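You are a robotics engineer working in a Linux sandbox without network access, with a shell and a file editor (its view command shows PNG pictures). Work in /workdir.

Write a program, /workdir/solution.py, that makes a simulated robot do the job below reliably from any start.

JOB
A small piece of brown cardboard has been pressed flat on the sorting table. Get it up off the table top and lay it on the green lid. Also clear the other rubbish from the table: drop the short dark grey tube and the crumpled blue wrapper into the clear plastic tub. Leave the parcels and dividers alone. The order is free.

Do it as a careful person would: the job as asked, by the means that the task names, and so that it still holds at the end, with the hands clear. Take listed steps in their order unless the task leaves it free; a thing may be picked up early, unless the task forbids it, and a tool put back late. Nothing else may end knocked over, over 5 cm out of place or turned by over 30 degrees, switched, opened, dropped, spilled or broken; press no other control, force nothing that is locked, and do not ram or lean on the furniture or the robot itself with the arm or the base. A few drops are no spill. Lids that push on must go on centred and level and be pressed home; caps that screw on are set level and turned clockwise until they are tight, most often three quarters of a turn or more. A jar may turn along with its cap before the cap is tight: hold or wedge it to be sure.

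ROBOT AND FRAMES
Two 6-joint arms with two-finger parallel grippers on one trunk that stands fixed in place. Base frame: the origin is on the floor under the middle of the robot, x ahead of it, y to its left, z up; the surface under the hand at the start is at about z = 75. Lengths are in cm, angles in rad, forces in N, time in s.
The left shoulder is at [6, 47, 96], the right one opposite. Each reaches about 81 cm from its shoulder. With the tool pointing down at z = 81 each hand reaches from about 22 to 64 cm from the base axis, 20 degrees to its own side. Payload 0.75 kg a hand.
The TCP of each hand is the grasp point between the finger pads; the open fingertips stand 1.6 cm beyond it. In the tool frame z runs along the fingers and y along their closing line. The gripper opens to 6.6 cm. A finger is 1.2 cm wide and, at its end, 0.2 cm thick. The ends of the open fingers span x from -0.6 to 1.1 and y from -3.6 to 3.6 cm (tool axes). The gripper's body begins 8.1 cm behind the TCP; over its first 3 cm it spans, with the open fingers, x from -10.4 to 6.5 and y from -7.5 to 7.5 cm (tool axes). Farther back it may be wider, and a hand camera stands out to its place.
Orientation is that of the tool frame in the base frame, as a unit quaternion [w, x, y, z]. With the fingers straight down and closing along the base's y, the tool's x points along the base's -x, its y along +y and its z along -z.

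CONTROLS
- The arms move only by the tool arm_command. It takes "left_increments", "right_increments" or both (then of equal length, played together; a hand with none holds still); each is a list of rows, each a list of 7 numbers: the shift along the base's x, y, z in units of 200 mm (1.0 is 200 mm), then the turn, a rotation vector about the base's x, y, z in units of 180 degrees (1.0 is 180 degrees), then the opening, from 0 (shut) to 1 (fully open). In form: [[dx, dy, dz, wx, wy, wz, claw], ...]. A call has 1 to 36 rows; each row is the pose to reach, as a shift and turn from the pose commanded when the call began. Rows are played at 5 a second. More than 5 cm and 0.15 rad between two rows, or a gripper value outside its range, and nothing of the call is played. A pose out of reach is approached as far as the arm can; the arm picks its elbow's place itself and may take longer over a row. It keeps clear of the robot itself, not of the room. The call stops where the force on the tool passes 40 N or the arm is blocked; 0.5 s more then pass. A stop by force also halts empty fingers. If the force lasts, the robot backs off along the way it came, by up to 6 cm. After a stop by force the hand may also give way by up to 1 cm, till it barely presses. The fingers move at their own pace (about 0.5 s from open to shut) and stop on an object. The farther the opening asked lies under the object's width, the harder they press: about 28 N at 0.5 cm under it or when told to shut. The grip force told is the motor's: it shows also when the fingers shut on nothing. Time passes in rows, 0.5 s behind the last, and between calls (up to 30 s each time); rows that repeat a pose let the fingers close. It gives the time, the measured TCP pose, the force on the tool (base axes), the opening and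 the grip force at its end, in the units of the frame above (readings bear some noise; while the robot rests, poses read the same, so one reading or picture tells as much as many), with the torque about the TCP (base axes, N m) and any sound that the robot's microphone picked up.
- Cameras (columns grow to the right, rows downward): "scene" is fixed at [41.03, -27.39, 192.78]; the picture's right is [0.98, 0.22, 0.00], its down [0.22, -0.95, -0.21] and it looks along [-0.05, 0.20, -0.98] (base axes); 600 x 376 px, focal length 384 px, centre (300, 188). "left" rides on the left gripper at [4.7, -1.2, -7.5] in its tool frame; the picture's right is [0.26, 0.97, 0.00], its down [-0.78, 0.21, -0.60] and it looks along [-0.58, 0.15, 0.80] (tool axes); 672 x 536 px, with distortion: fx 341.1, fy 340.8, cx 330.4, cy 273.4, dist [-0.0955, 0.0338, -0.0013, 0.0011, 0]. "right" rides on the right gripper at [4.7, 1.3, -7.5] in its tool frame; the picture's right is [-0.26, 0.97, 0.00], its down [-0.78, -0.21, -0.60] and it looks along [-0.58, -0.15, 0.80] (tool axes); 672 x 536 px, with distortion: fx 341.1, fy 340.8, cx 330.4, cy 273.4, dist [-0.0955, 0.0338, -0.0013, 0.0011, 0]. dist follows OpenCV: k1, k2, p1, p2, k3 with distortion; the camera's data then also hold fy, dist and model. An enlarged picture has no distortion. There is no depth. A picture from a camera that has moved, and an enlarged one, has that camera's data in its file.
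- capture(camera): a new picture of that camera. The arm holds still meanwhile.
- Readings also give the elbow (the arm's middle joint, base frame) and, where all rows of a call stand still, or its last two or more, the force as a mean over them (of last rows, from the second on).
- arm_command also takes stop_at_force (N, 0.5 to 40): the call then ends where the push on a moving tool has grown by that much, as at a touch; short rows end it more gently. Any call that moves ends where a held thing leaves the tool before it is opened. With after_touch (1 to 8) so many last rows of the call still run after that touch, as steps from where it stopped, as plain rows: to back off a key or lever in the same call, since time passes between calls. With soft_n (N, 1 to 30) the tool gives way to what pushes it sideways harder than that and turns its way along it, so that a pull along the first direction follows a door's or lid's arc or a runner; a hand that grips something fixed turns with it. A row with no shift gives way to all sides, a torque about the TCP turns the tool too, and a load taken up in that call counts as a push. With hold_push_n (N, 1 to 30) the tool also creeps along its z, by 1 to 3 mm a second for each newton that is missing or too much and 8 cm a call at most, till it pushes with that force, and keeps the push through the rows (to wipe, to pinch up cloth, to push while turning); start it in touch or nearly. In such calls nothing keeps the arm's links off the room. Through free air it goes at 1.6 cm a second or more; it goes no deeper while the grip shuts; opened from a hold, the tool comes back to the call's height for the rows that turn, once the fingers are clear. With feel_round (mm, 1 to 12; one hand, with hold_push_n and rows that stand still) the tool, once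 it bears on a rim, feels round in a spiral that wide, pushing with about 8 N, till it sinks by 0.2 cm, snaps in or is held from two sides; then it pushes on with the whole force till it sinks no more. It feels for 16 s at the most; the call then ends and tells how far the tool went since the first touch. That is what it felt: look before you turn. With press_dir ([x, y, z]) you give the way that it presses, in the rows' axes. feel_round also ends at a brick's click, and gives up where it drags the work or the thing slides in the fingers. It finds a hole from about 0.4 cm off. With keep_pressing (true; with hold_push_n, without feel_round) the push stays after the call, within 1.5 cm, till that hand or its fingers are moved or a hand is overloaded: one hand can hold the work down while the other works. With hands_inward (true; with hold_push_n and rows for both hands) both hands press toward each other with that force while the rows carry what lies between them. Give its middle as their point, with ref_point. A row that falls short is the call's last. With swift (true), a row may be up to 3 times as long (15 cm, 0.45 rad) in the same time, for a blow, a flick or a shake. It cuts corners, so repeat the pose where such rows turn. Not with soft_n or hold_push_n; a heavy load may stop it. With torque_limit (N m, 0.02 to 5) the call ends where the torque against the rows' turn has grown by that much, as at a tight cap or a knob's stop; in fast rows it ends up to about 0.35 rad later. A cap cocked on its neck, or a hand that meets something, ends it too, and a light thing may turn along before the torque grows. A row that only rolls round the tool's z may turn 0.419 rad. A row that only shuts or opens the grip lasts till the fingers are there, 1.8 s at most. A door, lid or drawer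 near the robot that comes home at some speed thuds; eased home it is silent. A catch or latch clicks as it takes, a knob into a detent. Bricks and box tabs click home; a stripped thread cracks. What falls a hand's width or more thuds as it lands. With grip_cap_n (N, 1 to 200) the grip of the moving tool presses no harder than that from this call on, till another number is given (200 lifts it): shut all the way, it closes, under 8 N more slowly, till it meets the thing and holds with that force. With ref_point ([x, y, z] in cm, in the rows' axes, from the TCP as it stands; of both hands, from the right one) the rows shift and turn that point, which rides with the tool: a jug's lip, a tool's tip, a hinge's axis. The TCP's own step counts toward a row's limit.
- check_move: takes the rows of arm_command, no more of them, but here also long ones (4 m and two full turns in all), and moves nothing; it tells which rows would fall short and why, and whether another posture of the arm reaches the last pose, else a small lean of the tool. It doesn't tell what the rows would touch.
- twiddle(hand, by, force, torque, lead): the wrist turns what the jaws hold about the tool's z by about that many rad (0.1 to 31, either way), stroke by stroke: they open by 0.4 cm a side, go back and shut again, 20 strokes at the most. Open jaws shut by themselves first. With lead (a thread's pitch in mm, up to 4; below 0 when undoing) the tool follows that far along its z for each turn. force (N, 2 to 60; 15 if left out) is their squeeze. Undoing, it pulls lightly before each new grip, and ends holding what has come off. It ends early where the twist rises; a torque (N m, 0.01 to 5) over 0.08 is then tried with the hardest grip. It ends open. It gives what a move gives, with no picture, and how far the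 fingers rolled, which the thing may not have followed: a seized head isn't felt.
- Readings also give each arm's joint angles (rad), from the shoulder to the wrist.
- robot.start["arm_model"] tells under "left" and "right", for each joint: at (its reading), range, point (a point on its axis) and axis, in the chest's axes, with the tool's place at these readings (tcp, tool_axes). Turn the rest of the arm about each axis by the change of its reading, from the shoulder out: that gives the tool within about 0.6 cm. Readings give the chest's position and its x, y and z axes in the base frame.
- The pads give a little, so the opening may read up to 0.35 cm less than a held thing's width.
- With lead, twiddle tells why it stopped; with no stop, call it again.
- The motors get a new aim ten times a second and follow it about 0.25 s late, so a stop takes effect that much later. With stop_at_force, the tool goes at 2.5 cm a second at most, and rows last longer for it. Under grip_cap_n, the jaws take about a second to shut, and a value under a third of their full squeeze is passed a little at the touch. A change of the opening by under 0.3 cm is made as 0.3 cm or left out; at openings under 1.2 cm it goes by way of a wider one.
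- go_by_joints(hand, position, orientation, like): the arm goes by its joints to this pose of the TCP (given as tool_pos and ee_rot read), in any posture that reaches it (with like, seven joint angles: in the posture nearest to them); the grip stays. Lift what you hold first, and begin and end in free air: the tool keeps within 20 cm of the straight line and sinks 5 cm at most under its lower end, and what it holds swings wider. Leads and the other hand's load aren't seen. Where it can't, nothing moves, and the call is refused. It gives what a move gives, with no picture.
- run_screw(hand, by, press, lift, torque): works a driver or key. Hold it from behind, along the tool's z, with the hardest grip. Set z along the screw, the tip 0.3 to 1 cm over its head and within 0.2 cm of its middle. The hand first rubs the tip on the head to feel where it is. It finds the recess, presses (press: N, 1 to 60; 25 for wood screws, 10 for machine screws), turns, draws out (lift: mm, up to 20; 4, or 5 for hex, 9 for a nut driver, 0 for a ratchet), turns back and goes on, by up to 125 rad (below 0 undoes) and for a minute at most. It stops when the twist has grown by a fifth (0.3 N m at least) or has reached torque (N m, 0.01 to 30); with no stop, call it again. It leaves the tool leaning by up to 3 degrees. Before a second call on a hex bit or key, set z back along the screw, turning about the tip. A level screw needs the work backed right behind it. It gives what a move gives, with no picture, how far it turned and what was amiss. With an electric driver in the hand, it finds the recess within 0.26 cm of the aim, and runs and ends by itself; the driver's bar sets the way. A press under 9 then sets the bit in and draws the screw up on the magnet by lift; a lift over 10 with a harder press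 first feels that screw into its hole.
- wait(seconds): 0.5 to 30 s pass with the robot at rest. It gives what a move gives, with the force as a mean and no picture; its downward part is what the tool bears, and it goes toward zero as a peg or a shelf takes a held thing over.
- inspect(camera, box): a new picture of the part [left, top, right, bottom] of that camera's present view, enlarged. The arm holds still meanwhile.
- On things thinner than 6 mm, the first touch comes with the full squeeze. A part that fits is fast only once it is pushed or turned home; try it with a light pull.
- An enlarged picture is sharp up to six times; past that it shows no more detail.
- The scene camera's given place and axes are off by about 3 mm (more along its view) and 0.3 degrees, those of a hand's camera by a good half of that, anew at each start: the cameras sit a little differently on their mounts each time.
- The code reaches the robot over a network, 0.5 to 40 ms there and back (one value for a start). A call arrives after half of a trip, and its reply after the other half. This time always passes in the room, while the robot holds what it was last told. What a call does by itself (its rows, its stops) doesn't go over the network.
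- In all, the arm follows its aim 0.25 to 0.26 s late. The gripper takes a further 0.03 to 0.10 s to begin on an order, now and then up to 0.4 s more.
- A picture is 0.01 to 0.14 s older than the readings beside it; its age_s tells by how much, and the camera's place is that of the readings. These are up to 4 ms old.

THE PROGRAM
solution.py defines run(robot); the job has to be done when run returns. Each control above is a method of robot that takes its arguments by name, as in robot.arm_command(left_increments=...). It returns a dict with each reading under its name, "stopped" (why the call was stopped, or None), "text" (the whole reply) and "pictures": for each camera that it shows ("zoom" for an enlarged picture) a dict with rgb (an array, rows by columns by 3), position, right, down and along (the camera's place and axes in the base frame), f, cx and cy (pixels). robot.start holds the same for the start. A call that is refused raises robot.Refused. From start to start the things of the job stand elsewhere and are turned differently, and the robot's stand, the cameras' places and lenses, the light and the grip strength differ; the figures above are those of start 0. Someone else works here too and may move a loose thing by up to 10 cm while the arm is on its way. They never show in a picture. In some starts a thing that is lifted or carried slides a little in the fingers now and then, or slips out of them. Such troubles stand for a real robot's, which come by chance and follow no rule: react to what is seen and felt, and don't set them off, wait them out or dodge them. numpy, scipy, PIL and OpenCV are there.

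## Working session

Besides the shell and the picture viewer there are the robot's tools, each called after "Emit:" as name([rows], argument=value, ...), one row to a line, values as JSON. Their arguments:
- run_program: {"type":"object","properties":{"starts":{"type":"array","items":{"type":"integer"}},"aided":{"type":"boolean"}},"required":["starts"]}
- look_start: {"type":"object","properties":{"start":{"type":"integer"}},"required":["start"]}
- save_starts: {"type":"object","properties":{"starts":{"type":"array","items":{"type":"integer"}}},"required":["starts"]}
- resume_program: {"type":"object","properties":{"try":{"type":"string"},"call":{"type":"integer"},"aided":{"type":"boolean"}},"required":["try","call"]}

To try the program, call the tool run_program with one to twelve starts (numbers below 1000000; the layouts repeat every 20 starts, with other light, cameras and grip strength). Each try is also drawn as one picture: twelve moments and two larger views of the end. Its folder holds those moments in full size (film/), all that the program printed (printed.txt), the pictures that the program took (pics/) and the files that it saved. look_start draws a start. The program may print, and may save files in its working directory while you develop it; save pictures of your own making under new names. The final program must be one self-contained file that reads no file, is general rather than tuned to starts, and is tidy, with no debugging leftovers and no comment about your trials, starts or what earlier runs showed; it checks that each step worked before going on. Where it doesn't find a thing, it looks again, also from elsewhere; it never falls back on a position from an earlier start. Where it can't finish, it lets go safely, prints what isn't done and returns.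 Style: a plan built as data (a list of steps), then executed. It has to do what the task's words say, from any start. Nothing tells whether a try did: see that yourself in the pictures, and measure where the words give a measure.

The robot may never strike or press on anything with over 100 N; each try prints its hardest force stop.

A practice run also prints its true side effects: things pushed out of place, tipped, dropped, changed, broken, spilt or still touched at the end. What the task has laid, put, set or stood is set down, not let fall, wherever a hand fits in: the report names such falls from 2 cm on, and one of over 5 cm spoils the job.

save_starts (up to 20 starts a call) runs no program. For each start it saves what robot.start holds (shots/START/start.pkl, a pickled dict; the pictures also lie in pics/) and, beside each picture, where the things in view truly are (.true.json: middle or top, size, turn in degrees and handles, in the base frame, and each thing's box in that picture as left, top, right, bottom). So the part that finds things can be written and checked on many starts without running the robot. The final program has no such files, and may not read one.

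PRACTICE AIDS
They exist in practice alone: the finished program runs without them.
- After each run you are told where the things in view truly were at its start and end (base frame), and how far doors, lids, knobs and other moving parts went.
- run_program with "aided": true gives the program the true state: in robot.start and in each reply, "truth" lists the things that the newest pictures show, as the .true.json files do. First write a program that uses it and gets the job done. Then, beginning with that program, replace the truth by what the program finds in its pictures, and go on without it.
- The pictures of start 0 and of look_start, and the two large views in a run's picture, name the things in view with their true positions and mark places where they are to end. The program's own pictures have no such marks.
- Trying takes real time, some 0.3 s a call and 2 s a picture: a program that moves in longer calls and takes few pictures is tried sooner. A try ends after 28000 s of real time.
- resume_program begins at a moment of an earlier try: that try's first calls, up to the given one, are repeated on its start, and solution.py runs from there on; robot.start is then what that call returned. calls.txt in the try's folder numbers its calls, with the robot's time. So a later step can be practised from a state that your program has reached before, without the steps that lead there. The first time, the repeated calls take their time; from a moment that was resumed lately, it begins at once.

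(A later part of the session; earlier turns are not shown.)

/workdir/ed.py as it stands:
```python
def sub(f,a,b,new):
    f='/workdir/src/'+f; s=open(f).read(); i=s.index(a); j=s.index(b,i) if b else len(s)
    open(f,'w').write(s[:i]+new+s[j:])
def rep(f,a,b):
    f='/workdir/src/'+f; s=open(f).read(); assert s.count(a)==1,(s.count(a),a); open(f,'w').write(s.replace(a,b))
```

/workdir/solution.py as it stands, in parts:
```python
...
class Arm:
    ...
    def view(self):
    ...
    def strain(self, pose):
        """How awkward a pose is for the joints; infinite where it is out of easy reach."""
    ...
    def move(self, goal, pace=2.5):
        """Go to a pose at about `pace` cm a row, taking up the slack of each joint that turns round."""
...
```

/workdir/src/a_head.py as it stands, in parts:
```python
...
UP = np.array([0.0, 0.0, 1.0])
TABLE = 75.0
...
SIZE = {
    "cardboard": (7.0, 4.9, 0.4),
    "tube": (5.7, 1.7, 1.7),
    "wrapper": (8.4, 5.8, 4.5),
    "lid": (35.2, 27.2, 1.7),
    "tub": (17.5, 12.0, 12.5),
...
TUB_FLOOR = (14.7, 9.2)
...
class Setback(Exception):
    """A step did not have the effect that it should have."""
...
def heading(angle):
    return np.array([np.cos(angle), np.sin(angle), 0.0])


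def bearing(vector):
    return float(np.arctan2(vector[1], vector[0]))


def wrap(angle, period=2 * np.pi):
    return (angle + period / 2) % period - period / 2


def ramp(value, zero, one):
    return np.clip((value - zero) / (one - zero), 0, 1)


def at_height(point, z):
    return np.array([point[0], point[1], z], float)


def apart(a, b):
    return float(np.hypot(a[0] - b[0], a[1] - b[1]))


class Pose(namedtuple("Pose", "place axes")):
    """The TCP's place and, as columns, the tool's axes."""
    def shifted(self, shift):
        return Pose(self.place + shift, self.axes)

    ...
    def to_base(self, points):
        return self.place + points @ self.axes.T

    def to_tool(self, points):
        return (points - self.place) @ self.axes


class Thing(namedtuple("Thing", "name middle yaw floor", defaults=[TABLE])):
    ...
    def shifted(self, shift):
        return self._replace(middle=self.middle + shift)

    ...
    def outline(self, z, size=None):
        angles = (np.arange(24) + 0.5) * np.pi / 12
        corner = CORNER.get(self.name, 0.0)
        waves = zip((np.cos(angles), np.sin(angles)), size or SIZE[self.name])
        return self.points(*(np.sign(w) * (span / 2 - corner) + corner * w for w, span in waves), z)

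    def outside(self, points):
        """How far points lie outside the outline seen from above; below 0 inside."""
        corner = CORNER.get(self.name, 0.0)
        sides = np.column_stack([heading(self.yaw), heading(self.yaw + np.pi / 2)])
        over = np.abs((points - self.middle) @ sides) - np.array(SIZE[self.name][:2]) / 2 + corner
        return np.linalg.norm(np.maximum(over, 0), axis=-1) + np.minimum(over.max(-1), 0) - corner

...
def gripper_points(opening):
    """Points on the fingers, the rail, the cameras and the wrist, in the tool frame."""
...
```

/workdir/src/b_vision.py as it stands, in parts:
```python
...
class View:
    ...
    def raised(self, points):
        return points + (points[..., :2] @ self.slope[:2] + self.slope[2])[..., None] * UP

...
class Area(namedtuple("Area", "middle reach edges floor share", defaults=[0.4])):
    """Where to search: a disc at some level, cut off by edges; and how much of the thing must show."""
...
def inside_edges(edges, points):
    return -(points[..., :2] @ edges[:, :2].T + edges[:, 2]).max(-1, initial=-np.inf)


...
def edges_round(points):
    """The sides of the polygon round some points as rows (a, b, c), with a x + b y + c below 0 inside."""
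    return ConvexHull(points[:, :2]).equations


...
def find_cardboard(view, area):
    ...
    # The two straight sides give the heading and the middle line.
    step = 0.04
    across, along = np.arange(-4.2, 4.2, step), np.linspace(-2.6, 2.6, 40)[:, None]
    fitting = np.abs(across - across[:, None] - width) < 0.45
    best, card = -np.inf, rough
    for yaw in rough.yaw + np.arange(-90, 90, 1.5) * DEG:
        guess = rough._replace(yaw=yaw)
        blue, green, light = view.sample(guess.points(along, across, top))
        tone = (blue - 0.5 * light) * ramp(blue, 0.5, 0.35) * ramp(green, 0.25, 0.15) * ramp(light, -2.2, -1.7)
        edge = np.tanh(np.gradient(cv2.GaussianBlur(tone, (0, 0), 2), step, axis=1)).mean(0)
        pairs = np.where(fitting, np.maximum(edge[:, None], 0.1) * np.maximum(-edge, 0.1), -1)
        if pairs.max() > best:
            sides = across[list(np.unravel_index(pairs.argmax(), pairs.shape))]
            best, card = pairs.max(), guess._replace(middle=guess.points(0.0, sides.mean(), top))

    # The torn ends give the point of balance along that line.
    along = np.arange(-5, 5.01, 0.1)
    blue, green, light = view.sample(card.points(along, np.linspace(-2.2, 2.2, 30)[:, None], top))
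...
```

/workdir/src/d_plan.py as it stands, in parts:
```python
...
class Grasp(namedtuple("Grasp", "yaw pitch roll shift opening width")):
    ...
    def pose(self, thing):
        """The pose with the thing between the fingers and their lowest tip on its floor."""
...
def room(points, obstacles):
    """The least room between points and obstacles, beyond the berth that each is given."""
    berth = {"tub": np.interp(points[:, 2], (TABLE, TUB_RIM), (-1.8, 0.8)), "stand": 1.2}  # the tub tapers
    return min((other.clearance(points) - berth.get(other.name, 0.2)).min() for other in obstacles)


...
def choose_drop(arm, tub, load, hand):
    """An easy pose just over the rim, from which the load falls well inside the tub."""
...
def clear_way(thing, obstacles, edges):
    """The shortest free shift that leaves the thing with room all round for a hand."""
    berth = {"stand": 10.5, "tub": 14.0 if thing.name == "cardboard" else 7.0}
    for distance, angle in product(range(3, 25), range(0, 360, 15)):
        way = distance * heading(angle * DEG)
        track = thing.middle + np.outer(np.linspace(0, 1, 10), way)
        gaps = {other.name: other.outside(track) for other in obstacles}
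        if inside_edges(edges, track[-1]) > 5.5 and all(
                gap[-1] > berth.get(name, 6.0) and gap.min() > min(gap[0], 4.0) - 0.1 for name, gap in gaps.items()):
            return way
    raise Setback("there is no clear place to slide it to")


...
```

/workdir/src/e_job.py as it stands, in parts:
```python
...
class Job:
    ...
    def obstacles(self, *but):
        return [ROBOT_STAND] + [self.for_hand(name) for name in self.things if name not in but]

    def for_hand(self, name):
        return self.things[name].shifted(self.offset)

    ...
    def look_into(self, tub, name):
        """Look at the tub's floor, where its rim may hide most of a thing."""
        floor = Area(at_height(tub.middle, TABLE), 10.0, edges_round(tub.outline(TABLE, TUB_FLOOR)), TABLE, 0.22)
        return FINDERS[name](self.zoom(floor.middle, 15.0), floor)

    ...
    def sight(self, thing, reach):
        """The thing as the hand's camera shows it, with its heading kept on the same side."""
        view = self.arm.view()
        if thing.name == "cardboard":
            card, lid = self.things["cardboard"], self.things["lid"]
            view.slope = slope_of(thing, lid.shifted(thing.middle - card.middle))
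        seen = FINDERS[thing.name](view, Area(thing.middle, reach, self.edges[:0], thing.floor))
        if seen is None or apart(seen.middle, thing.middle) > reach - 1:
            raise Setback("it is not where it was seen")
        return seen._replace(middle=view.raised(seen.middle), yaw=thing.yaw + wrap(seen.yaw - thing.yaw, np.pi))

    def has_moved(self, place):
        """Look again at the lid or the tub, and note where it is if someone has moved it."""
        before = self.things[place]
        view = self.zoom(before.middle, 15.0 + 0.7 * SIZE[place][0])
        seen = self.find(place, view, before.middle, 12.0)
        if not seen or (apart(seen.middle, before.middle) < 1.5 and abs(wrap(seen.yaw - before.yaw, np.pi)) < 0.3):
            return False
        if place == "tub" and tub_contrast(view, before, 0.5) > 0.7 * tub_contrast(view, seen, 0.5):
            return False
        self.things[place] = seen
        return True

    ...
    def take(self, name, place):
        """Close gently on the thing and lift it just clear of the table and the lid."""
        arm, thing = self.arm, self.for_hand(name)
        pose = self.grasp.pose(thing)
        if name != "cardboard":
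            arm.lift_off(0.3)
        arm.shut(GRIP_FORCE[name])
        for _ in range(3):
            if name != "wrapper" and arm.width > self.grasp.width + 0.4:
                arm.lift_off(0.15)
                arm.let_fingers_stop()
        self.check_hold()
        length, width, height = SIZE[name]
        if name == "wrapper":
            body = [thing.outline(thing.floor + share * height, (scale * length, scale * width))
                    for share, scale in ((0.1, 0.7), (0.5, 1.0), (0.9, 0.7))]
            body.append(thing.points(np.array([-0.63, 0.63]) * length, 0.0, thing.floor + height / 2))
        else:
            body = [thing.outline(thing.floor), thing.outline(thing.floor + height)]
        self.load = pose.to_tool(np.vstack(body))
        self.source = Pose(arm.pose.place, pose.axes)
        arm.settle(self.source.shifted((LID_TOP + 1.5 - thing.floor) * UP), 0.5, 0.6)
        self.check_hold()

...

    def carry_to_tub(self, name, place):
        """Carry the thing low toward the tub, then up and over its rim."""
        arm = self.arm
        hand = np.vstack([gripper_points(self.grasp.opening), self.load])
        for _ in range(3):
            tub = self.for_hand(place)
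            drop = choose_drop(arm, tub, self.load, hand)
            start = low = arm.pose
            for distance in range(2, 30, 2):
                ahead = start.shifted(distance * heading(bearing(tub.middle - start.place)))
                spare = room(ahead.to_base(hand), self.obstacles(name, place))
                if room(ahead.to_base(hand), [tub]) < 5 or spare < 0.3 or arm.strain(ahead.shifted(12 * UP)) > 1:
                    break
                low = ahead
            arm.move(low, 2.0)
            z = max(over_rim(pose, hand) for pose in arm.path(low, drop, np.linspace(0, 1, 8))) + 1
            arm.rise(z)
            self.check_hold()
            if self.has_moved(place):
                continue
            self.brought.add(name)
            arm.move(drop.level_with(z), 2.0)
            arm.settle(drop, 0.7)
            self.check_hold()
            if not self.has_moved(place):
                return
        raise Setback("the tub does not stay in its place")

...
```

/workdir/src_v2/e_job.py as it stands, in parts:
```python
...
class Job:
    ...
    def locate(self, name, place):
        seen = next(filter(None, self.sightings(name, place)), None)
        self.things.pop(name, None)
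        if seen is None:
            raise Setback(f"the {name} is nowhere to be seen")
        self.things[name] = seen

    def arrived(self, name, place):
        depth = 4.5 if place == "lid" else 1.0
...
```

```bash
cd /workdir && grep -c "has_moved -> True" runs/0{13,14,19,20,21,22}*/trace.txt | grep -v ":0"; cat runs/0{13,14,19,20,21,22}*/trace.txt | grep -c "has_moved -> False"; python3 - <<'E'
from ed import *
rep('b_vision.py','''        tone = (blue - 0.5 * light) * ramp(blue, 0.5, 0.35) * ramp(green, 0.25, 0.15) * ramp(light, -2.2, -1.7)
''','''        earthy = ramp(blue, 0.5, 0.35) * ramp(green, 0.25, 0.15) * ramp(light, -2.2, -1.7)
        tone = earthy * (blue - 0.5 * light)
''')
sub('d_plan.py','''        gaps = {other.name''','''    raise Setback("there is no clear place''','''        gaps = [(other.outside(track), berth.get(other.name, 6.0)) for other in obstacles]
        free = all(gap[-1] > needed and gap.min() > min(gap[0], 4.0) - 0.1 for gap, needed in gaps)
        if free and inside_edges(edges, track[-1]) > 5.5:
            return way
''')
rep('e_job.py','''        floor = Area(at_height(tub.middle, TABLE), 10.0, edges_round(tub.outline(TABLE, TUB_FLOOR)), TABLE, 0.22)
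''','''        walls = edges_round(tub.outline(TABLE, TUB_FLOOR))
        floor = Area(at_height(tub.middle, TABLE), 10.0, walls, TABLE, share=0.22)
''')
rep('e_job.py','''        return seen._replace(middle=view.raised(seen.middle), yaw=thing.yaw + wrap(seen.yaw - thing.yaw, np.pi))
''','''        yaw = thing.yaw + wrap(seen.yaw - thing.yaw, np.pi)
        return seen._replace(middle=view.raised(seen.middle), yaw=yaw)
''')
rep('e_job.py','''        if not seen or (apart(seen.middle, before.middle) < 1.5 and abs(wrap(seen.yaw - before.yaw, np.pi)) < 0.3):
            return False
''','''        if seen is None:
            return False
        if apart(seen.middle, before.middle) < 1.5 and abs(wrap(seen.yaw - before.yaw, np.pi)) < 0.3:
            return False
''')
sub('e_job.py','''    def carry_to_tub''','''            arm.move(low, 2.0)''','''    def low_approach(self, name, tub, hand):
        """The pose nearest to the tub that the hand gets to without rising."""
        start = low = self.arm.pose
        for distance in range(2, 30, 2):
            ahead = start.shifted(distance * heading(bearing(tub.middle - start.place)))
            points = ahead.to_base(hand)
            if (room(points, [tub]) < 5 or room(points, self.obstacles(name)) < 0.3
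                    or self.arm.strain(ahead.shifted(12 * UP)) > 1):
                break
            low = ahead
        return low

    def carry_to_tub(self, name, place):
        """Carry the thing low toward the tub, then up and over its rim."""
        arm = self.arm
        hand = np.vstack([gripper_points(self.grasp.opening), self.load])
        self.has_moved(place)
        for _ in range(3):
            tub = self.for_hand(place)
            drop = choose_drop(arm, tub, self.load, hand)
            low = self.low_approach(name, tub, hand)
''')
sub('e_job.py','''        length, width, height = SIZE[name]
        if name == "wrapper":
            body''','''        self.source = Pose(arm.pose.place''','''        self.load = pose.to_tool(thing.body())
''')
rep('a_head.py','''    def outside(self, points):''','''    def body(self):
        """Points round the thing's bulk; the wrapper is rounded and has pointed ends."""
        length, width, height = SIZE[self.name]
        if self.name != "wrapper":
            return np.vstack([self.outline(self.floor), self.outline(self.floor + height)])
        rings = [self.outline(self.floor + share * height, (scale * length, scale * width))
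                 for share, scale in ((0.1, 0.7), (0.5, 1.0), (0.9, 0.7))]
        ends = self.points(np.array([-0.63, 0.63]) * length, 0.0, self.floor + height / 2)
        return np.vstack([*rings, ends])

    def outside(self, points):''')
E
sh mk.sh final; awk 'length>110{print FNR": "length}' solution.py; python3 -c "import solution"; grep -n "open(\|pickle\|truth" solution.py
```

```text
runs/019_start113/trace.txt:1
188
632:    def open(self, opening):
992:                arm.open(grasp.opening)
1098:        self.arm.open(self.grasp.opening)
1118:            arm.open(min(FULL_OPENING, arm.width + 1.5))
```

Emit:
run_program(starts=[200,201,202,203,204,205,206,207,208,209])

```text
start 200: the program ran to its end; ended at 188 s after 150 calls; force stops 0; side effects: none; picture: runs/025_start200/film.png
truly, at the start (base frame, cm): cardboard scrap middle [30.1, -14.2, 75.2], turned -157.0 degrees; storage bin lid middle [55.2, -20.3, 75.8], turned -170.0 degrees; spent roll core middle [43.0, 27.0, 75.8], turned -60.0 degrees; plastic tub middle [61.0, 18.4, 81.2], turned 109.0 degrees; crumpled wrapper middle [31.0, 2.1, 77.2], turned -169.0 degrees
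truly, at the end (base frame, cm): cardboard scrap middle [53.4, -20.2, 76.9], turned -157.0 degrees; storage bin lid middle [55.6, -20.8, 75.8], turned -170.0 degrees; spent roll core middle [63.2, 16.1, 76.2], turned 125.0 degrees; plastic tub middle [61.0, 18.4, 81.2], turned 109.0 degrees; crumpled wrapper middle [60.9, 18.6, 77.3], turned -153.0 degrees
Done: the tube and the wrapper are in the tub, and the cardboard lies on the lid.

start 201: the program ran to its end; ended at 253 s after 197 calls; force stops 0; side effects: none; picture: runs/025_start201/film.png
truly, at the start (base frame, cm): cardboard scrap middle [26.2, -29.9, 75.2], turned -108.0 degrees; storage bin lid middle [56.4, -29.0, 75.8], turned -10.0 degrees; spent roll core middle [33.0, 17.0, 75.8], turned -60.0 degrees; plastic tub middle [53.1, 12.1, 81.2], turned -112.0 degrees; crumpled wrapper middle [24.1, -6.5, 77.2], turned 149.0 degrees
truly, at the end (base frame, cm): cardboard scrap middle [55.9, -29.0, 76.9], turned -99.0 degrees; storage bin lid middle [56.5, -29.0, 75.8], turned -10.0 degrees; spent roll core middle [52.3, 16.6, 76.2], turned 50.0 degrees; plastic tub middle [53.1, 12.1, 81.2], turned -113.0 degrees; crumpled wrapper middle [54.7, 10.5, 77.6], turned 120.0 degrees
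cardboard, line_up: it is not where it was seen
Done: the tube and the wrapper are in the tub, and the cardboard lies on the lid.

start 202: the program ran to its end; ended at 179 s after 147 calls; force stops 0; side effects: none; picture: runs/025_start202/film.png
truly, at the start (base frame, cm): cardboard scrap middle [29.8, -19.0, 75.2], turned 55.0 degrees; storage bin lid middle [62.1, -28.5, 75.8], turned -152.0 degrees; spent roll core middle [38.0, 22.0, 75.8], turned -60.0 degrees; plastic tub middle [56.1, 13.4, 81.2], turned 153.0 degrees; crumpled wrapper middle [28.0, 5.4, 77.2], turned 111.0 degrees
truly, at the end (base frame, cm): cardboard scrap middle [57.0, -28.9, 76.9], turned 56.0 degrees; storage bin lid middle [61.7, -28.1, 75.8], turned -153.0 degrees; spent roll core middle [53.6, 12.3, 76.2], turned -139.0 degrees; plastic tub middle [56.2, 13.4, 81.2], turned 152.0 degrees; crumpled wrapper middle [56.1, 16.3, 78.7], turned 48.0 degrees; parcel middle [60.1, 72.2, 114.4], turned -97.0 degrees; parcel middle [60.9, 73.9, 105.4], turned -86.0 degrees; parcel middle [60.4, 74.6, 96.5], turned -96.0 degrees
Done: the tube and the wrapper are in the tub, and the cardboard lies on the lid.

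start 203: the program ran to its end; ended at 181 s after 148 calls; force stops 0; side effects: none; picture: runs/025_start203/film.png
truly, at the start (base frame, cm): cardboard scrap middle [34.1, -21.4, 75.2], turned -173.0 degrees; storage bin lid middle [62.2, -26.3, 75.8], turned -65.0 degrees; spent roll core middle [38.0, 22.0, 75.8], turned -60.0 degrees; plastic tub middle [58.0, 6.4, 81.2], turned -113.0 degrees; crumpled wrapper middle [25.7, 9.4, 77.2], turned 123.0 degrees
truly, at the end (base frame, cm): cardboard scrap middle [56.6, -28.2, 76.9], turned -173.0 degrees; storage bin lid middle [62.3, -25.7, 75.8], turned -65.0 degrees; plastic tub middle [58.0, 6.4, 81.2], turned -114.0 degrees; crumpled wrapper middle [60.9, 4.9, 77.6], turned -156.0 degrees; parcel middle [60.1, 72.2, 114.4], turned -97.0 degrees; parcel middle [60.9, 73.9, 105.4], turned -86.0 degrees; parcel middle [60.4, 74.6, 96.5], turned -96.0 degrees
Done: the tube and the wrapper are in the tub, and the cardboard lies on the lid.

start 204: the program ran to its end; ended at 200 s after 162 calls; force stops 0; side effects: none; picture: runs/025_start204/film.png
truly, at the start (base frame, cm): cardboard scrap middle [32.6, -26.6, 75.2], turned 18.0 degrees; storage bin lid middle [60.6, -22.7, 75.8], turned -69.0 degrees; spent roll core middle [38.0, 22.0, 75.8], turned -60.0 degrees; plastic tub middle [53.6, 16.0, 81.2], turned 144.0 degrees; crumpled wrapper middle [28.9, 19.3, 77.2], turned 100.0 degrees
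truly, at the end (base frame, cm): cardboard scrap middle [54.5, -24.5, 76.9], turned 17.0 degrees; storage bin lid middle [60.5, -22.2, 75.8], turned -69.0 degrees; spent roll core middle [50.4, 14.5, 76.3], turned -150.0 degrees; plastic tub middle [53.6, 16.0, 81.2], turned 144.0 degrees; crumpled wrapper middle [53.6, 18.5, 78.0], turned 64.0 degrees; parcel middle [60.1, 72.2, 114.4], turned -97.0 degrees; parcel middle [60.9, 73.9, 105.4], turned -86.0 degrees; parcel middle [60.4, 74.5, 96.5], turned -96.0 degrees
tube, line_up: it is not where it was seen
Done: the tube and the wrapper are in the tub, and the cardboard lies on the lid.

start 205: the program ran to its end; ended at 181 s after 144 calls; force stops 0; side effects: none; picture: runs/025_start205/film.png
truly, at the start (base frame, cm): cardboard scrap middle [30.5, -11.6, 75.2], turned 18.0 degrees; storage bin lid middle [56.6, -24.5, 75.8], turned 167.0 degrees; spent roll core middle [43.0, 27.0, 75.8], turned -60.0 degrees; plastic tub middle [59.7, 13.9, 81.2], turned 124.0 degrees; crumpled wrapper middle [34.2, -0.3, 77.2], turned -83.0 degrees
truly, at the end (base frame, cm): cardboard scrap middle [55.6, -24.4, 76.9], turned 18.0 degrees; storage bin lid middle [56.6, -24.1, 75.8], turned 167.0 degrees; spent roll core middle [55.4, 11.6, 76.2], turned -128.0 degrees; plastic tub middle [59.7, 13.9, 81.2], turned 124.0 degrees; crumpled wrapper middle [60.9, 13.8, 77.6], turned 47.0 degrees
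Done: the tube and the wrapper are in the tub, and the cardboard lies on the lid.

start 206: the program ran to its end; ended at 185 s after 148 calls; force stops 0; side effects: none; picture: runs/025_start206/film.png
truly, at the start (base frame, cm): cardboard scrap middle [30.5, -9.1, 75.2], turned 54.0 degrees; storage bin lid middle [58.5, -23.7, 75.8], turned -61.0 degrees; spent roll core middle [38.0, 17.0, 75.8], turned -60.0 degrees; plastic tub middle [63.9, 8.2, 81.2], turned 76.0 degrees; crumpled wrapper middle [27.2, 5.7, 77.2], turned -53.0 degrees
truly, at the end (base frame, cm): cardboard scrap middle [54.7, -26.0, 76.9], turned 51.0 degrees; storage bin lid middle [58.7, -23.6, 75.8], turned -61.0 degrees; plastic tub middle [63.9, 8.2, 81.2], turned 76.0 degrees; crumpled wrapper middle [64.8, 9.4, 77.6], turned -3.0 degrees; parcel middle [60.1, 67.2, 114.4], turned -97.0 degrees; parcel middle [60.9, 68.9, 105.4], turned -86.0 degrees; parcel middle [60.4, 69.6, 96.5], turned -96.0 degrees; parcel middle [59.9, 71.3, 88.1], turned -85.0 degrees
Done: the tube and the wrapper are in the tub, and the cardboard lies on the lid.

start 207: the program ran to its end; ended at 198 s after 151 calls; force stops 0; side effects: none; picture: runs/025_start207/film.png
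truly, at the start (base frame, cm): cardboard scrap middle [27.5, -10.6, 75.2], turned 140.0 degrees; storage bin lid middle [61.3, -23.4, 75.8], turned -11.0 degrees; spent roll core middle [38.0, 12.0, 75.8], turned -60.0 degrees; plastic tub middle [60.0, 10.4, 81.2], turned 136.0 degrees; crumpled wrapper middle [27.8, 1.9, 77.2], turned -127.0 degrees
truly, at the end (base frame, cm): cardboard scrap middle [56.3, -26.9, 76.9], turned 141.0 degrees; storage bin lid middle [61.1, -23.9, 75.8], turned -11.0 degrees; plastic tub middle [60.0, 10.4, 81.2], turned 136.0 degrees; crumpled wrapper middle [58.9, 10.3, 77.3], turned -125.0 degrees; parcel middle [60.1, 62.2, 114.4], turned -97.0 degrees; parcel middle [60.9, 63.9, 105.4], turned -86.0 degrees; parcel middle [60.4, 64.5, 96.5], turned -96.0 degrees; parcel middle [59.9, 66.3, 88.1], turned -85.0 degrees; parcel middle [58.2, 65.4, 79.5], turned -92.0 degrees
Done: the tube and the wrapper are in the tub, and the cardboard lies on the lid.

start 208: the program ran to its end; ended at 189 s after 153 calls; force stops 0; side effects: none; picture: runs/025_start208/film.png
truly, at the start (base frame, cm): cardboard scrap middle [26.4, -6.2, 75.2], turned 81.0 degrees; storage bin lid middle [58.2, -23.9, 75.8], turned 130.0 degrees; spent roll core middle [33.0, 22.0, 75.8], turned -60.0 degrees; plastic tub middle [54.2, 19.2, 81.2], turned 105.0 degrees; crumpled wrapper middle [36.7, 11.4, 77.2], turned -86.0 degrees
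truly, at the end (base frame, cm): cardboard scrap middle [54.4, -26.0, 76.9], turned 81.0 degrees; storage bin lid middle [59.0, -23.7, 75.8], turned 130.0 degrees; plastic tub middle [54.2, 19.2, 81.2], turned 105.0 degrees; crumpled wrapper middle [56.5, 21.1, 78.7], turned 17.0 degrees; parcel middle [55.9, 73.9, 105.4], turned -86.0 degrees; parcel middle [55.4, 74.5, 96.5], turned -96.0 degrees; parcel middle [54.9, 76.3, 88.1], turned -85.0 degrees
Done: the tube and the wrapper are in the tub, and the cardboard lies on the lid.

start 209: the program ran to its end; ended at 210 s after 164 calls; force stops 0; side effects: none; picture: runs/025_start209/film.png
truly, at the start (base frame, cm): cardboard scrap middle [26.6, -29.3, 75.2], turned -123.0 degrees; storage bin lid middle [52.0, -34.7, 75.8], turned -17.0 degrees; spent roll core middle [38.0, 12.0, 75.8], turned -60.0 degrees; plastic tub middle [60.9, -0.6, 81.2], turned -13.0 degrees; crumpled wrapper middle [29.2, 1.1, 77.2], turned -70.0 degrees
truly, at the end (base frame, cm): cardboard scrap middle [52.5, -35.7, 76.9], turned -126.0 degrees; storage bin lid middle [52.9, -35.0, 75.8], turned -17.0 degrees; spent roll core middle [63.9, 2.6, 76.2], turned 26.0 degrees; plastic tub middle [60.9, -0.7, 81.2], turned -13.0 degrees; crumpled wrapper middle [60.5, -1.6, 78.1], turned -99.0 degrees; parcel middle [60.1, 62.2, 114.4], turned -97.0 degrees; parcel middle [60.9, 63.9, 105.4], turned -86.0 degrees; parcel middle [60.4, 64.6, 96.5], turned -96.0 degrees; parcel middle [59.9, 66.3, 88.1], turned -85.0 degrees; parcel middle [58.2, 65.4, 79.5], turned -92.0 degrees
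tube, line_up: it is not where it was seen
Done: the tube and the wrapper are in the tub, and the cardboard lies on the lid.
```

```bash
cd /workdir && ls runs | tail -12 && ls runs/025_start203 runs/025_start203/pics runs/025_start203/film && cat runs/025_start203/printed.txt && wc solution.py
```

```text
023_start139
024_start122
025_start200
025_start201
025_start202
025_start203
025_start204
025_start205
025_start206
025_start207
025_start208
025_start209
runs/025_start203:
calls.txt
film
film.png
pics
printed.txt
solution.py

runs/025_start203/film:
00_0s.png
01_12s.png
02_32s.png
03_49s.png
04_64s.png
05_79s.png
06_90s.png
07_107s.png
08_128s.png
09_138s.png
10_162s.png
11_181s.png

runs/025_start203/pics:
000_left.json
000_left.png
000_right.json
000_right.png
000_scene.json
000_scene.png
005_scene.json
005_scene.png
006_zoom.json
006_zoom.png
007_zoom.json
007_zoom.png
011_left.json
011_left.png
015_left.json
015_left.png
018_left.json
018_left.png
020_left.json
020_left.png
041_zoom.json
041_zoom.png
045_zoom.json
045_zoom.png
049_zoom.json
049_zoom.png
055_scene.json
055_scene.png
056_zoom.json
056_zoom.png
057_zoom.json
057_zoom.png
058_scene.json
058_scene.png
059_zoom.json
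059_zoom.png
060_zoom.json
060_zoom.png
064_left.json
064_left.png
066_left.json
066_left.png
068_left.json
068_left.png
072_left.json
072_left.png
108_zoom.json
108_zoom.png
112_zoom.json
112_zoom.png
115_zoom.json
115_zoom.png
122_scene.json
122_scene.png
123_zoom.json
123_zoom.png
124_zoom.json
124_zoom.png
125_scene.json
125_scene.png
126_zoom.json
126_zoom.png
127_zoom.json
127_zoom.png
131_right.json
131_right.png
133_right.json
133_right.png
135_right.json
135_right.png
137_right.json
137_right.png
146_right.json
146_right.png
151_zoom.json
151_zoom.png
153_zoom.json
153_zoom.png
171_scene.json
171_scene.png
172_zoom.json
172_zoom.png
173_zoom.json
173_zoom.png
Done: the tube and the wrapper are in the tub, and the cardboard lies on the lid.
 1168  6548 54842 solution.py
```

```bash
cd /workdir && cat solution.py | head -420
```

```text
"""Drop the tube and the wrapper into the tub, and lay the cardboard on the green lid.

The scene camera finds the things, the hand's camera centres and levels the fingers, and
the table's height is felt. Lengths are in cm, angles in rad and forces in N, in the base frame.
"""
from collections import namedtuple
from itertools import product

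import cv2
import numpy as np
from scipy.optimize import minimize
from scipy.spatial import ConvexHull
from scipy.spatial.transform import Rotation

DEG = np.pi / 180
UP = np.array([0.0, 0.0, 1.0])
TABLE = 75.0
WORK_MIDDLE, WORK_REACH = np.array([36.0, -6.0, TABLE]), 49.0

# Length, width and height of each thing, and the radius of its corners seen from above.
SIZE = {
    "cardboard": (7.0, 4.9, 0.4),
    "tube": (5.7, 1.7, 1.7),
    "wrapper": (8.4, 5.8, 4.5),
    "lid": (35.2, 27.2, 1.7),
    "tub": (17.5, 12.0, 12.5),
    "stand": (121.0, 34.4, 8.0),
}
CORNER = {"tub": 2.2, "wrapper": 2.0}
TUB_FLOOR = (14.7, 9.2)
TUB_RIM = TABLE + SIZE["tub"][2]
LID_TOP = TABLE + SIZE["lid"][2]
# How far inside the outline a thing's middle has to be.
ARRIVED = {"lid": 4.5, "tub": 1.1}

# Gentle grips keep the cardboard flat and store little spring in the wrapper.
GRIP_FORCE = {"cardboard": 3.0, "tube": 8.0, "wrapper": 5.0}
FULL_OPENING = 6.6
TOOL_DOWN = np.diag([-1.0, 1.0, -1.0])
FINGERTIPS = np.array([0.4, 0.0, 1.6])
ATTEMPTS = 7

# How far the swing, the shoulder and the elbow trail their commands while they turn.
JOINT_LAG = np.array([0.09, 1.25, 0.3]) * DEG
# How far the hand sinks for each cm that it reaches out.
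SAG = 0.025
# Where each arm points while it rests; the left one keeps away from the parcels on its side.
REST_BEARING = {"left": 0.1, "right": -0.7}
# The hand comes in at this slant from its camera's side, which keeps the thing in full view.
SLANT = 0.2


class Setback(Exception):
    """A step did not have the effect that it should have."""


# ---------------------------------------------------------------- geometry

def turn(vector):
    return Rotation.from_rotvec(vector).as_matrix()


def turn_between(start, end):
    return Rotation.from_matrix(end @ start.T).as_rotvec()


def heading(angle):
    return np.array([np.cos(angle), np.sin(angle), 0.0])


def bearing(vector):
    return float(np.arctan2(vector[1], vector[0]))


def wrap(angle, period=2 * np.pi):
    return (angle + period / 2) % period - period / 2


def ramp(value, zero, one):
    return np.clip((value - zero) / (one - zero), 0, 1)


def at_height(point, z):
    return np.array([point[0], point[1], z], float)


def apart(a, b):
    return float(np.hypot(a[0] - b[0], a[1] - b[1]))


class Pose(namedtuple("Pose", "place axes")):
    """The TCP's place and, as columns, the tool's axes."""

    def shifted(self, shift):
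        return Pose(self.place + shift, self.axes)

    def level_with(self, z):
        return Pose(at_height(self.place, z), self.axes)

    def backed(self, height, slant=0.0):
        """The pose drawn back along the fingers till it is that much higher."""
        way = self.axes @ (-slant, 0, 1)
        return self.shifted(way * height / way[2])

    def twist_to(self, other):
        return np.append(other.place - self.place, turn_between(self.axes, other.axes))

    def twisted(self, twist):
        return Pose(self.place + twist[:3], turn(twist[3:]) @ self.axes)

    def to_base(self, points):
        return self.place + points @ self.axes.T

    def to_tool(self, points):
        return (points - self.place) @ self.axes


class Thing(namedtuple("Thing", "name middle yaw floor", defaults=[TABLE])):
    """A thing's middle, the heading of its long side and the level that it rests on."""

    def shifted(self, shift):
        return self._replace(middle=self.middle + shift)

    def points(self, along, across, z):
        along, across = (v[..., None] for v in np.broadcast_arrays(along, across))
        return (at_height(self.middle, z) + along * heading(self.yaw)
                + across * heading(self.yaw + np.pi / 2))

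    def outline(self, z, size=None):
        angles = (np.arange(24) + 0.5) * np.pi / 12
        corner = CORNER.get(self.name, 0.0)
        waves = zip((np.cos(angles), np.sin(angles)), size or SIZE[self.name])
        return self.points(*(np.sign(w) * (span / 2 - corner) + corner * w for w, span in waves), z)

    def body(self):
        """Points round the thing's bulk; the wrapper is rounded and has pointed ends."""
        length, width, height = SIZE[self.name]
        if self.name != "wrapper":
            return np.vstack([self.outline(self.floor), self.outline(self.floor + height)])
        rings = [self.outline(self.floor + share * height, (scale * length, scale * width))
                 for share, scale in ((0.1, 0.7), (0.5, 1.0), (0.9, 0.7))]
        ends = self.points(np.array([-0.63, 0.63]) * length, 0.0, self.floor + height / 2)
        return np.vstack([*rings, ends])

    def outside(self, points):
        """How far points lie outside the outline seen from above; below 0 inside."""
        corner = CORNER.get(self.name, 0.0)
        sides = np.column_stack([heading(self.yaw), heading(self.yaw + np.pi / 2)])
        over = np.abs((points - self.middle) @ sides) - np.array(SIZE[self.name][:2]) / 2 + corner
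        return np.linalg.norm(np.maximum(over, 0), axis=-1) + np.minimum(over.max(-1), 0) - corner

    def clearance(self, points):
        """The distances of points from the thing, taken as solid."""
        aside = self.outside(points)
        above = points[:, 2] - self.floor - SIZE[self.name][2]
        diagonal = (aside > 0) & (above > 0)
        return np.where(diagonal, np.hypot(aside, above), np.maximum(aside, above))


ROBOT_STAND = Thing("stand", np.zeros(3), np.pi / 2)


def finger_points(opening, side):
    """Points on one finger, in the tool frame."""
    sections = ((1.6, -0.2, 1.0, 0.25), (0.0, -0.9, 1.4, 0.9), (-1.5, -1.5, 1.8, 1.6),
                (-3.5, -2.4, 2.4, 2.5), (-5.3, -3.1, 3.0, 2.8), (-6.8, -2.6, 2.6, 2.8))
    return np.array([(x, side * (opening / 2 + y), z) for z, low, high, thick in sections
                     for x in (low, (low + high) / 2, high) for y in (0, thick)])


def gripper_points(opening):
    """Points on the fingers, the rail, the cameras and the wrist, in the tool frame."""
    rail = product((-3, 0, 3), np.linspace(-7.5, 7.5, 7), (-8.1, -10.8))
    camera = product((4.7, 6.5), (-2.5, 0, 2.5), (-7.5, -10))
    housing = [(x, y, z) for x, z in ((-5, -10), (-8, -8.8), (-10.4, -10), (-12.5, -12), (-10, -15))
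               for y in (-2.6, 0, 2.6)]
    wrist = product((-3.5, 3.5), (-3.5, 3.5), (-14, -18, -22))
    return np.vstack([finger_points(opening, 1), finger_points(opening, -1),
                      [*rail, *camera, *housing, *wrist]])


# ------------------------------------------------------------------ seeing

def shades_of(picture):
    """How blue, how green and how light each pixel is, on logarithmic scales."""
    smooth = cv2.GaussianBlur(np.asarray(picture["rgb"], np.float32), (0, 0), 0.8)
    red, green, blue = cv2.split(np.log(smooth + 2))
    light = (red + green) / 2
    return np.dstack([blue - light, green - red, light])


def wood_shades(picture):
    """The shades of the table top, the yellowest of the large bright surfaces."""
    flat = shades_of(picture).reshape(-1, 3)
    bright = flat[(flat[:, 2] >= np.percentile(flat[:, 2], 55)) & (flat[:, 1] > -0.8)]
    return np.median(bright[bright[:, 0] < np.percentile(bright[:, 0], 8) + 0.25], axis=0)


class View:
    """A picture whose shades are reckoned from the wood's, which takes out the camera's cast."""

    def __init__(self, picture, wood, blinds=()):
        self.picture, self.wood = picture, wood
        self.eye = np.asarray(picture["position"], float)
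        self.shades = np.float32(shades_of(picture) - wood)
        self.size = np.array(self.shades.shape[1::-1])
        self.slope = np.zeros(3)  # points are looked for a x + b y + c higher than they are given
        for blind in blinds:
            cv2.fillConvexPoly(self.shades, cv2.convexHull(np.int32(self.project(blind))), (0, 0, 0))

    def without(self, tub):
        return View(self.picture, self.wood, [tub_rings(tub)])

    def raised(self, points):
        return points + (points[..., :2] @ self.slope[:2] + self.slope[2])[..., None] * UP

    def project(self, points):
        pic, rays = self.picture, self.raised(points) - self.eye
        depth = np.maximum(rays @ pic["along"], 1e-3)
        x, y = (np.clip(rays @ pic[axis] / depth, -3, 3) for axis in ("right", "down"))
        if pic.get("dist") is not None:
            k1, k2, p1, p2, k3 = pic["dist"]
            r2 = np.minimum(x * x + y * y, 2.5)
            radial = 1 + r2 * (k1 + r2 * (k2 + r2 * k3))
            x, y = (x * radial + 2 * p1 * x * y + p2 * (r2 + 2 * x * x),
                    y * radial + 2 * p2 * x * y + p1 * (r2 + 2 * y * y))
        return np.stack([pic["f"] * x + pic["cx"], pic.get("fy", pic["f"]) * y + pic["cy"]], -1)

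    def sample(self, points):
        """The three shades at a grid of points; what is out of view counts as bare wood."""
        pixels = np.float32(self.project(points) - 0.5)
        return cv2.split(cv2.remap(self.shades, pixels, None, cv2.INTER_LINEAR))

    def shows(self, points):
        pixels = self.project(points)
        return ((pixels > 1) & (pixels < self.size - 1)).all(-1)

    def shows_all_round(self, thing):
        ring = thing.outline(thing.middle[2], [span + 2 for span in SIZE[thing.name]])
        return np.all(self.sample(ring[None])[2] != 0)


class Area(namedtuple("Area", "middle reach edges floor share", defaults=[0.4])):
    """Where to search: a disc at some level, cut off by edges; and how much of the thing must show."""

    def holds(self, points):
        near = np.linalg.norm((points - self.middle)[..., :2], axis=-1) < self.reach
        return near & (inside_edges(self.edges, points) > 0)


def inside_edges(edges, points):
    return -(points[..., :2] @ edges[:, :2].T + edges[:, 2]).max(-1, initial=-np.inf)


class Patch:
    """An area of a view redrawn from above, at a height over its floor."""

    def __init__(self, view, area, border, height, step):
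        ticks = np.arange(-area.reach - border, area.reach + border, step)
        self.area, self.step = area, step
        self.points = (at_height(area.middle, area.floor + height)
                       + np.dstack(np.meshgrid(ticks, ticks, 0.0)))
        self.blue, self.green, self.light = view.sample(self.points)

    def background(self, mask):
        """How light the brighter part of the marked cells is."""
        return np.percentile(np.append(self.light[mask & (self.light != 0)], 0), 75)

    def morph(self, image, *operations):
        for operation, width in operations:
            disc = cv2.getStructuringElement(cv2.MORPH_ELLIPSE, (int(width / self.step) | 1,) * 2)
            image = cv2.morphologyEx(image, operation, disc)
        return image

    def blobs(self, mask, gap, neck):
        """The points of each blob, largest first, with gaps filled and thin necks cut."""
        mask = self.morph(np.uint8(mask), (cv2.MORPH_CLOSE, gap), (cv2.MORPH_OPEN, neck))
        _, labels, stats, _ = cv2.connectedComponentsWithStats(mask)
        order = 1 + np.argsort(-stats[1:, cv2.CC_STAT_AREA])
        blobs = (self.points[labels == label] for label in order[:30])
        return [blob for blob in blobs if self.area.holds(blob.mean(0))]

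    def best_box(self, name, inside, around, border):
        """Where a box of the thing's size holds most of `inside`, with least of `around` about it."""
        cells = int((np.hypot(*SIZE[name][:2]) / 2 + border) / self.step) + 1
        ticks = np.arange(-cells, cells + 1) * self.step
        grid = np.dstack(np.meshgrid(ticks, ticks, 0.0))
        allowed = self.area.holds(self.points)
        best, found = -np.inf, None
        for yaw in np.arange(0, 180, 10) * DEG:
            out = Thing(name, np.zeros(3), yaw).outside(grid)
            core, ring = out < -0.15, (out > 0.4 * border) & (out < border)
            score = allowed * (cv2.filter2D(np.float32(inside), -1, core / core.sum())
                               - cv2.filter2D(np.float32(around), -1, ring / ring.sum()))
            cell = np.unravel_index(score.argmax(), score.shape)
            if score[cell] > best:
                best, found = score[cell], Thing(name, self.points[cell], yaw, self.area.floor)
        return best, found


def long_axis(points):
    return bearing(np.linalg.eigh(np.cov(points[:, :2].T))[1][:, 1])


def edges_round(points):
    """The sides of the polygon round some points as rows (a, b, c), with a x + b y + c below 0 inside."""
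    return ConvexHull(points[:, :2]).equations


def find_table_edges(view):
    """The edges of that part of the table on which the work is done."""
    limits = edges_round(WORK_MIDDLE + WORK_REACH * np.array([heading(a * DEG) for a in range(0, 360, 15)]))
    patch = Patch(view, Area(WORK_MIDDLE, WORK_REACH, limits, TABLE), 25, 0, 0.4)
    for blob in patch.blobs((patch.blue < 0.17) & (abs(patch.green) < 0.2)
                            & view.shows(patch.points), 0.4, 6):
        near_strip = blob[blob[:, 0] < blob[:, 0].min() + 18]
        return np.vstack([limits, edges_round(np.vstack([near_strip, near_strip + (100, 0, 0)]))])
    return limits


def find_lid(view, area):
    length, width, height = SIZE["lid"]
    patch = Patch(view, area, 0.7 * length, height, 0.3)
    green = (patch.green > 0.3) & (patch.green > 0.5 * patch.blue + 0.04)
    for blob in patch.blobs(green, 0.9, 2.4):
        middle, (a, b), angle = cv2.minAreaRect(np.float32(blob[:, :2]))
        filled = len(blob) * patch.step ** 2 / (length * width)
        if filled > 0.45 and abs(max(a, b) - length) < 5 and abs(min(a, b) - width) < 5:
            return Thing("lid", at_height(middle, LID_TOP), (angle + 90 * (a < b)) * DEG)
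    return None


def tub_rings(tub):
    return np.vstack([tub.outline(TUB_RIM), tub.outline(TABLE, TUB_FLOOR)])


def tub_contrast(view, tub, depth):
    """How much paler than the wood the view is just inside the silhouette that this tub would have."""
    rings = tub_rings(tub)
    rings = view.eye + (rings - view.eye) * (view.eye[2] - TUB_RIM) / (view.eye[2] - rings[:, 2:])
    order = cv2.convexHull(np.float32(rings[:, :2]), returnPoints=False).ravel()
    hull = rings[np.append(order, order[0])]
    run_length = np.append(0, np.cumsum(np.linalg.norm(np.diff(hull, axis=0), axis=1)))
    marks = np.linspace(0, run_length[-1], 120, endpoint=False)
    points = np.column_stack([np.interp(marks, run_length, column) for column in hull.T])
    normals = np.cross(np.roll(points, -1, 0) - np.roll(points, 1, 0), UP)
    normals /= np.linalg.norm(normals, axis=1, keepdims=True)
    probes = points + np.array([-1, -0.6, -0.3, 0.3, 0.6, 1])[:, None, None] * depth * normals
    blue, _, light = view.sample(probes)
    in_sight = (view.shows(probes) & (light > -0.8)).all(0)
    return (in_sight * np.clip(blue[:3].mean(0) - blue[3:].mean(0), 0, 0.25)).mean()


def find_tub(view, area):
    patch = Patch(view, area, 14, SIZE["tub"][2], 0.4)
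    pale = ramp(patch.blue, 0.1, 0.3)
    milky = pale * ramp(patch.green, 0.3, 0.22) * ramp(patch.light, -0.8, -0.55)
    score, rough = patch.best_box("tub", milky, (milky + pale) / 2, 4.0)
    if score < 0.2:
        return None

    def tub_at(guess):
        return Thing("tub", at_height(guess, TUB_RIM), guess[2] / 8)

    def improve(guess, depth):
        simplex = guess + depth * np.vstack([np.zeros(3), np.eye(3)])
        return minimize(lambda g: -tub_contrast(view, tub_at(g), depth), guess, method="Nelder-Mead",
                        options={"initial_simplex": simplex, "xatol": 0.05, "fatol": 0.002})

    shifts = np.arange(-6, 7, 1.5)
    guesses = np.array(list(product(rough.middle[0] + shifts, rough.middle[1] + shifts,
                                    8 * np.arange(0, 180, 15) * DEG)))
    guesses = sorted(guesses, key=lambda guess: -tub_contrast(view, tub_at(guess), 1.8))
    fit = min((improve(improve(guess, 1.2).x, 0.5) for guess in guesses[:5]), key=lambda f: f.fun)
    return tub_at(fit.x) if fit.fun < -0.1 else None


def find_wrapper(view, area):
    length, width, height = SIZE["wrapper"]
    patch = Patch(view, area, length, height / 2, 0.08 if area.reach < 15 else 0.2)
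    blue = (patch.blue > 0.7) & (patch.blue - patch.green > 0.53) & (patch.light > -2.0)
    for blob in patch.blobs(blue, 1.2, 1.12 * area.share * width):
        if area.share < len(blob) * patch.step ** 2 / (length * width) < 1.4:
            middle, yaw = blob.mean(0), long_axis(blob)
            across = heading(yaw + np.pi / 2)
            sides = np.percentile((blob - middle) @ across, [0.5, 99.5])
            return Thing("wrapper", middle + across * sides.mean(), yaw, area.floor)
    return None


def find_tube(view, area):
    length, width, height = SIZE["tube"]
    patch = Patch(view, area, length, height / 2, 0.1 if area.reach < 15 else 0.2)
    light = patch.light - min(0, patch.background(area.holds(patch.points)))
    surroundings = patch.morph(light, (cv2.MORPH_OPEN, 0.9), (cv2.MORPH_CLOSE, 4.5 * width))
    dull = ramp(patch.blue - 0.4 * patch.light, 0.35, 0.6) * ramp(light, -0.22, -0.5)
    grey = (np.minimum(dull, ramp(surroundings - light, 0.2, 0.45))
            * ramp(patch.green, 0.38, 0.28) * ramp(patch.blue, 0.95, 0.8))
    score, rough = patch.best_box("tube", grey, 1.5 * dull, 1.4)
    if score < area.share:
        return None
    blobs = patch.blobs((grey > 0.5) & (rough.outside(patch.points) < 0.5), 0.9, 0.5)
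    return rough._replace(middle=blobs[0].mean(0), yaw=long_axis(blobs[0])) if blobs else None


def brownness(blue, green, light):
    """Cardboard is darker and greyer than the wood, whereas shadow is darker and yellower."""
    return (ramp(blue - 0.25 * light, 0.08, 0.2) * ramp(light, -0.2, -0.4) * ramp(light, -1.7, -1.35)
            * ramp(blue, 0.45, 0.32) * ramp(green, 0.22, 0.12))


def find_cardboard(view, area):
    length, width, height = SIZE["cardboard"]
    top = area.floor + height
    patch = Patch(view, area, length, height, 0.15 if area.reach < 15 else 0.25)
    glare = max(0, patch.background(patch.blue < 0.15))
    brown = brownness(patch.blue, patch.green, patch.light - glare)
    score, rough = patch.best_box("cardboard", brown, brown, 1.6)
    if score < 0.5:
        return None
```

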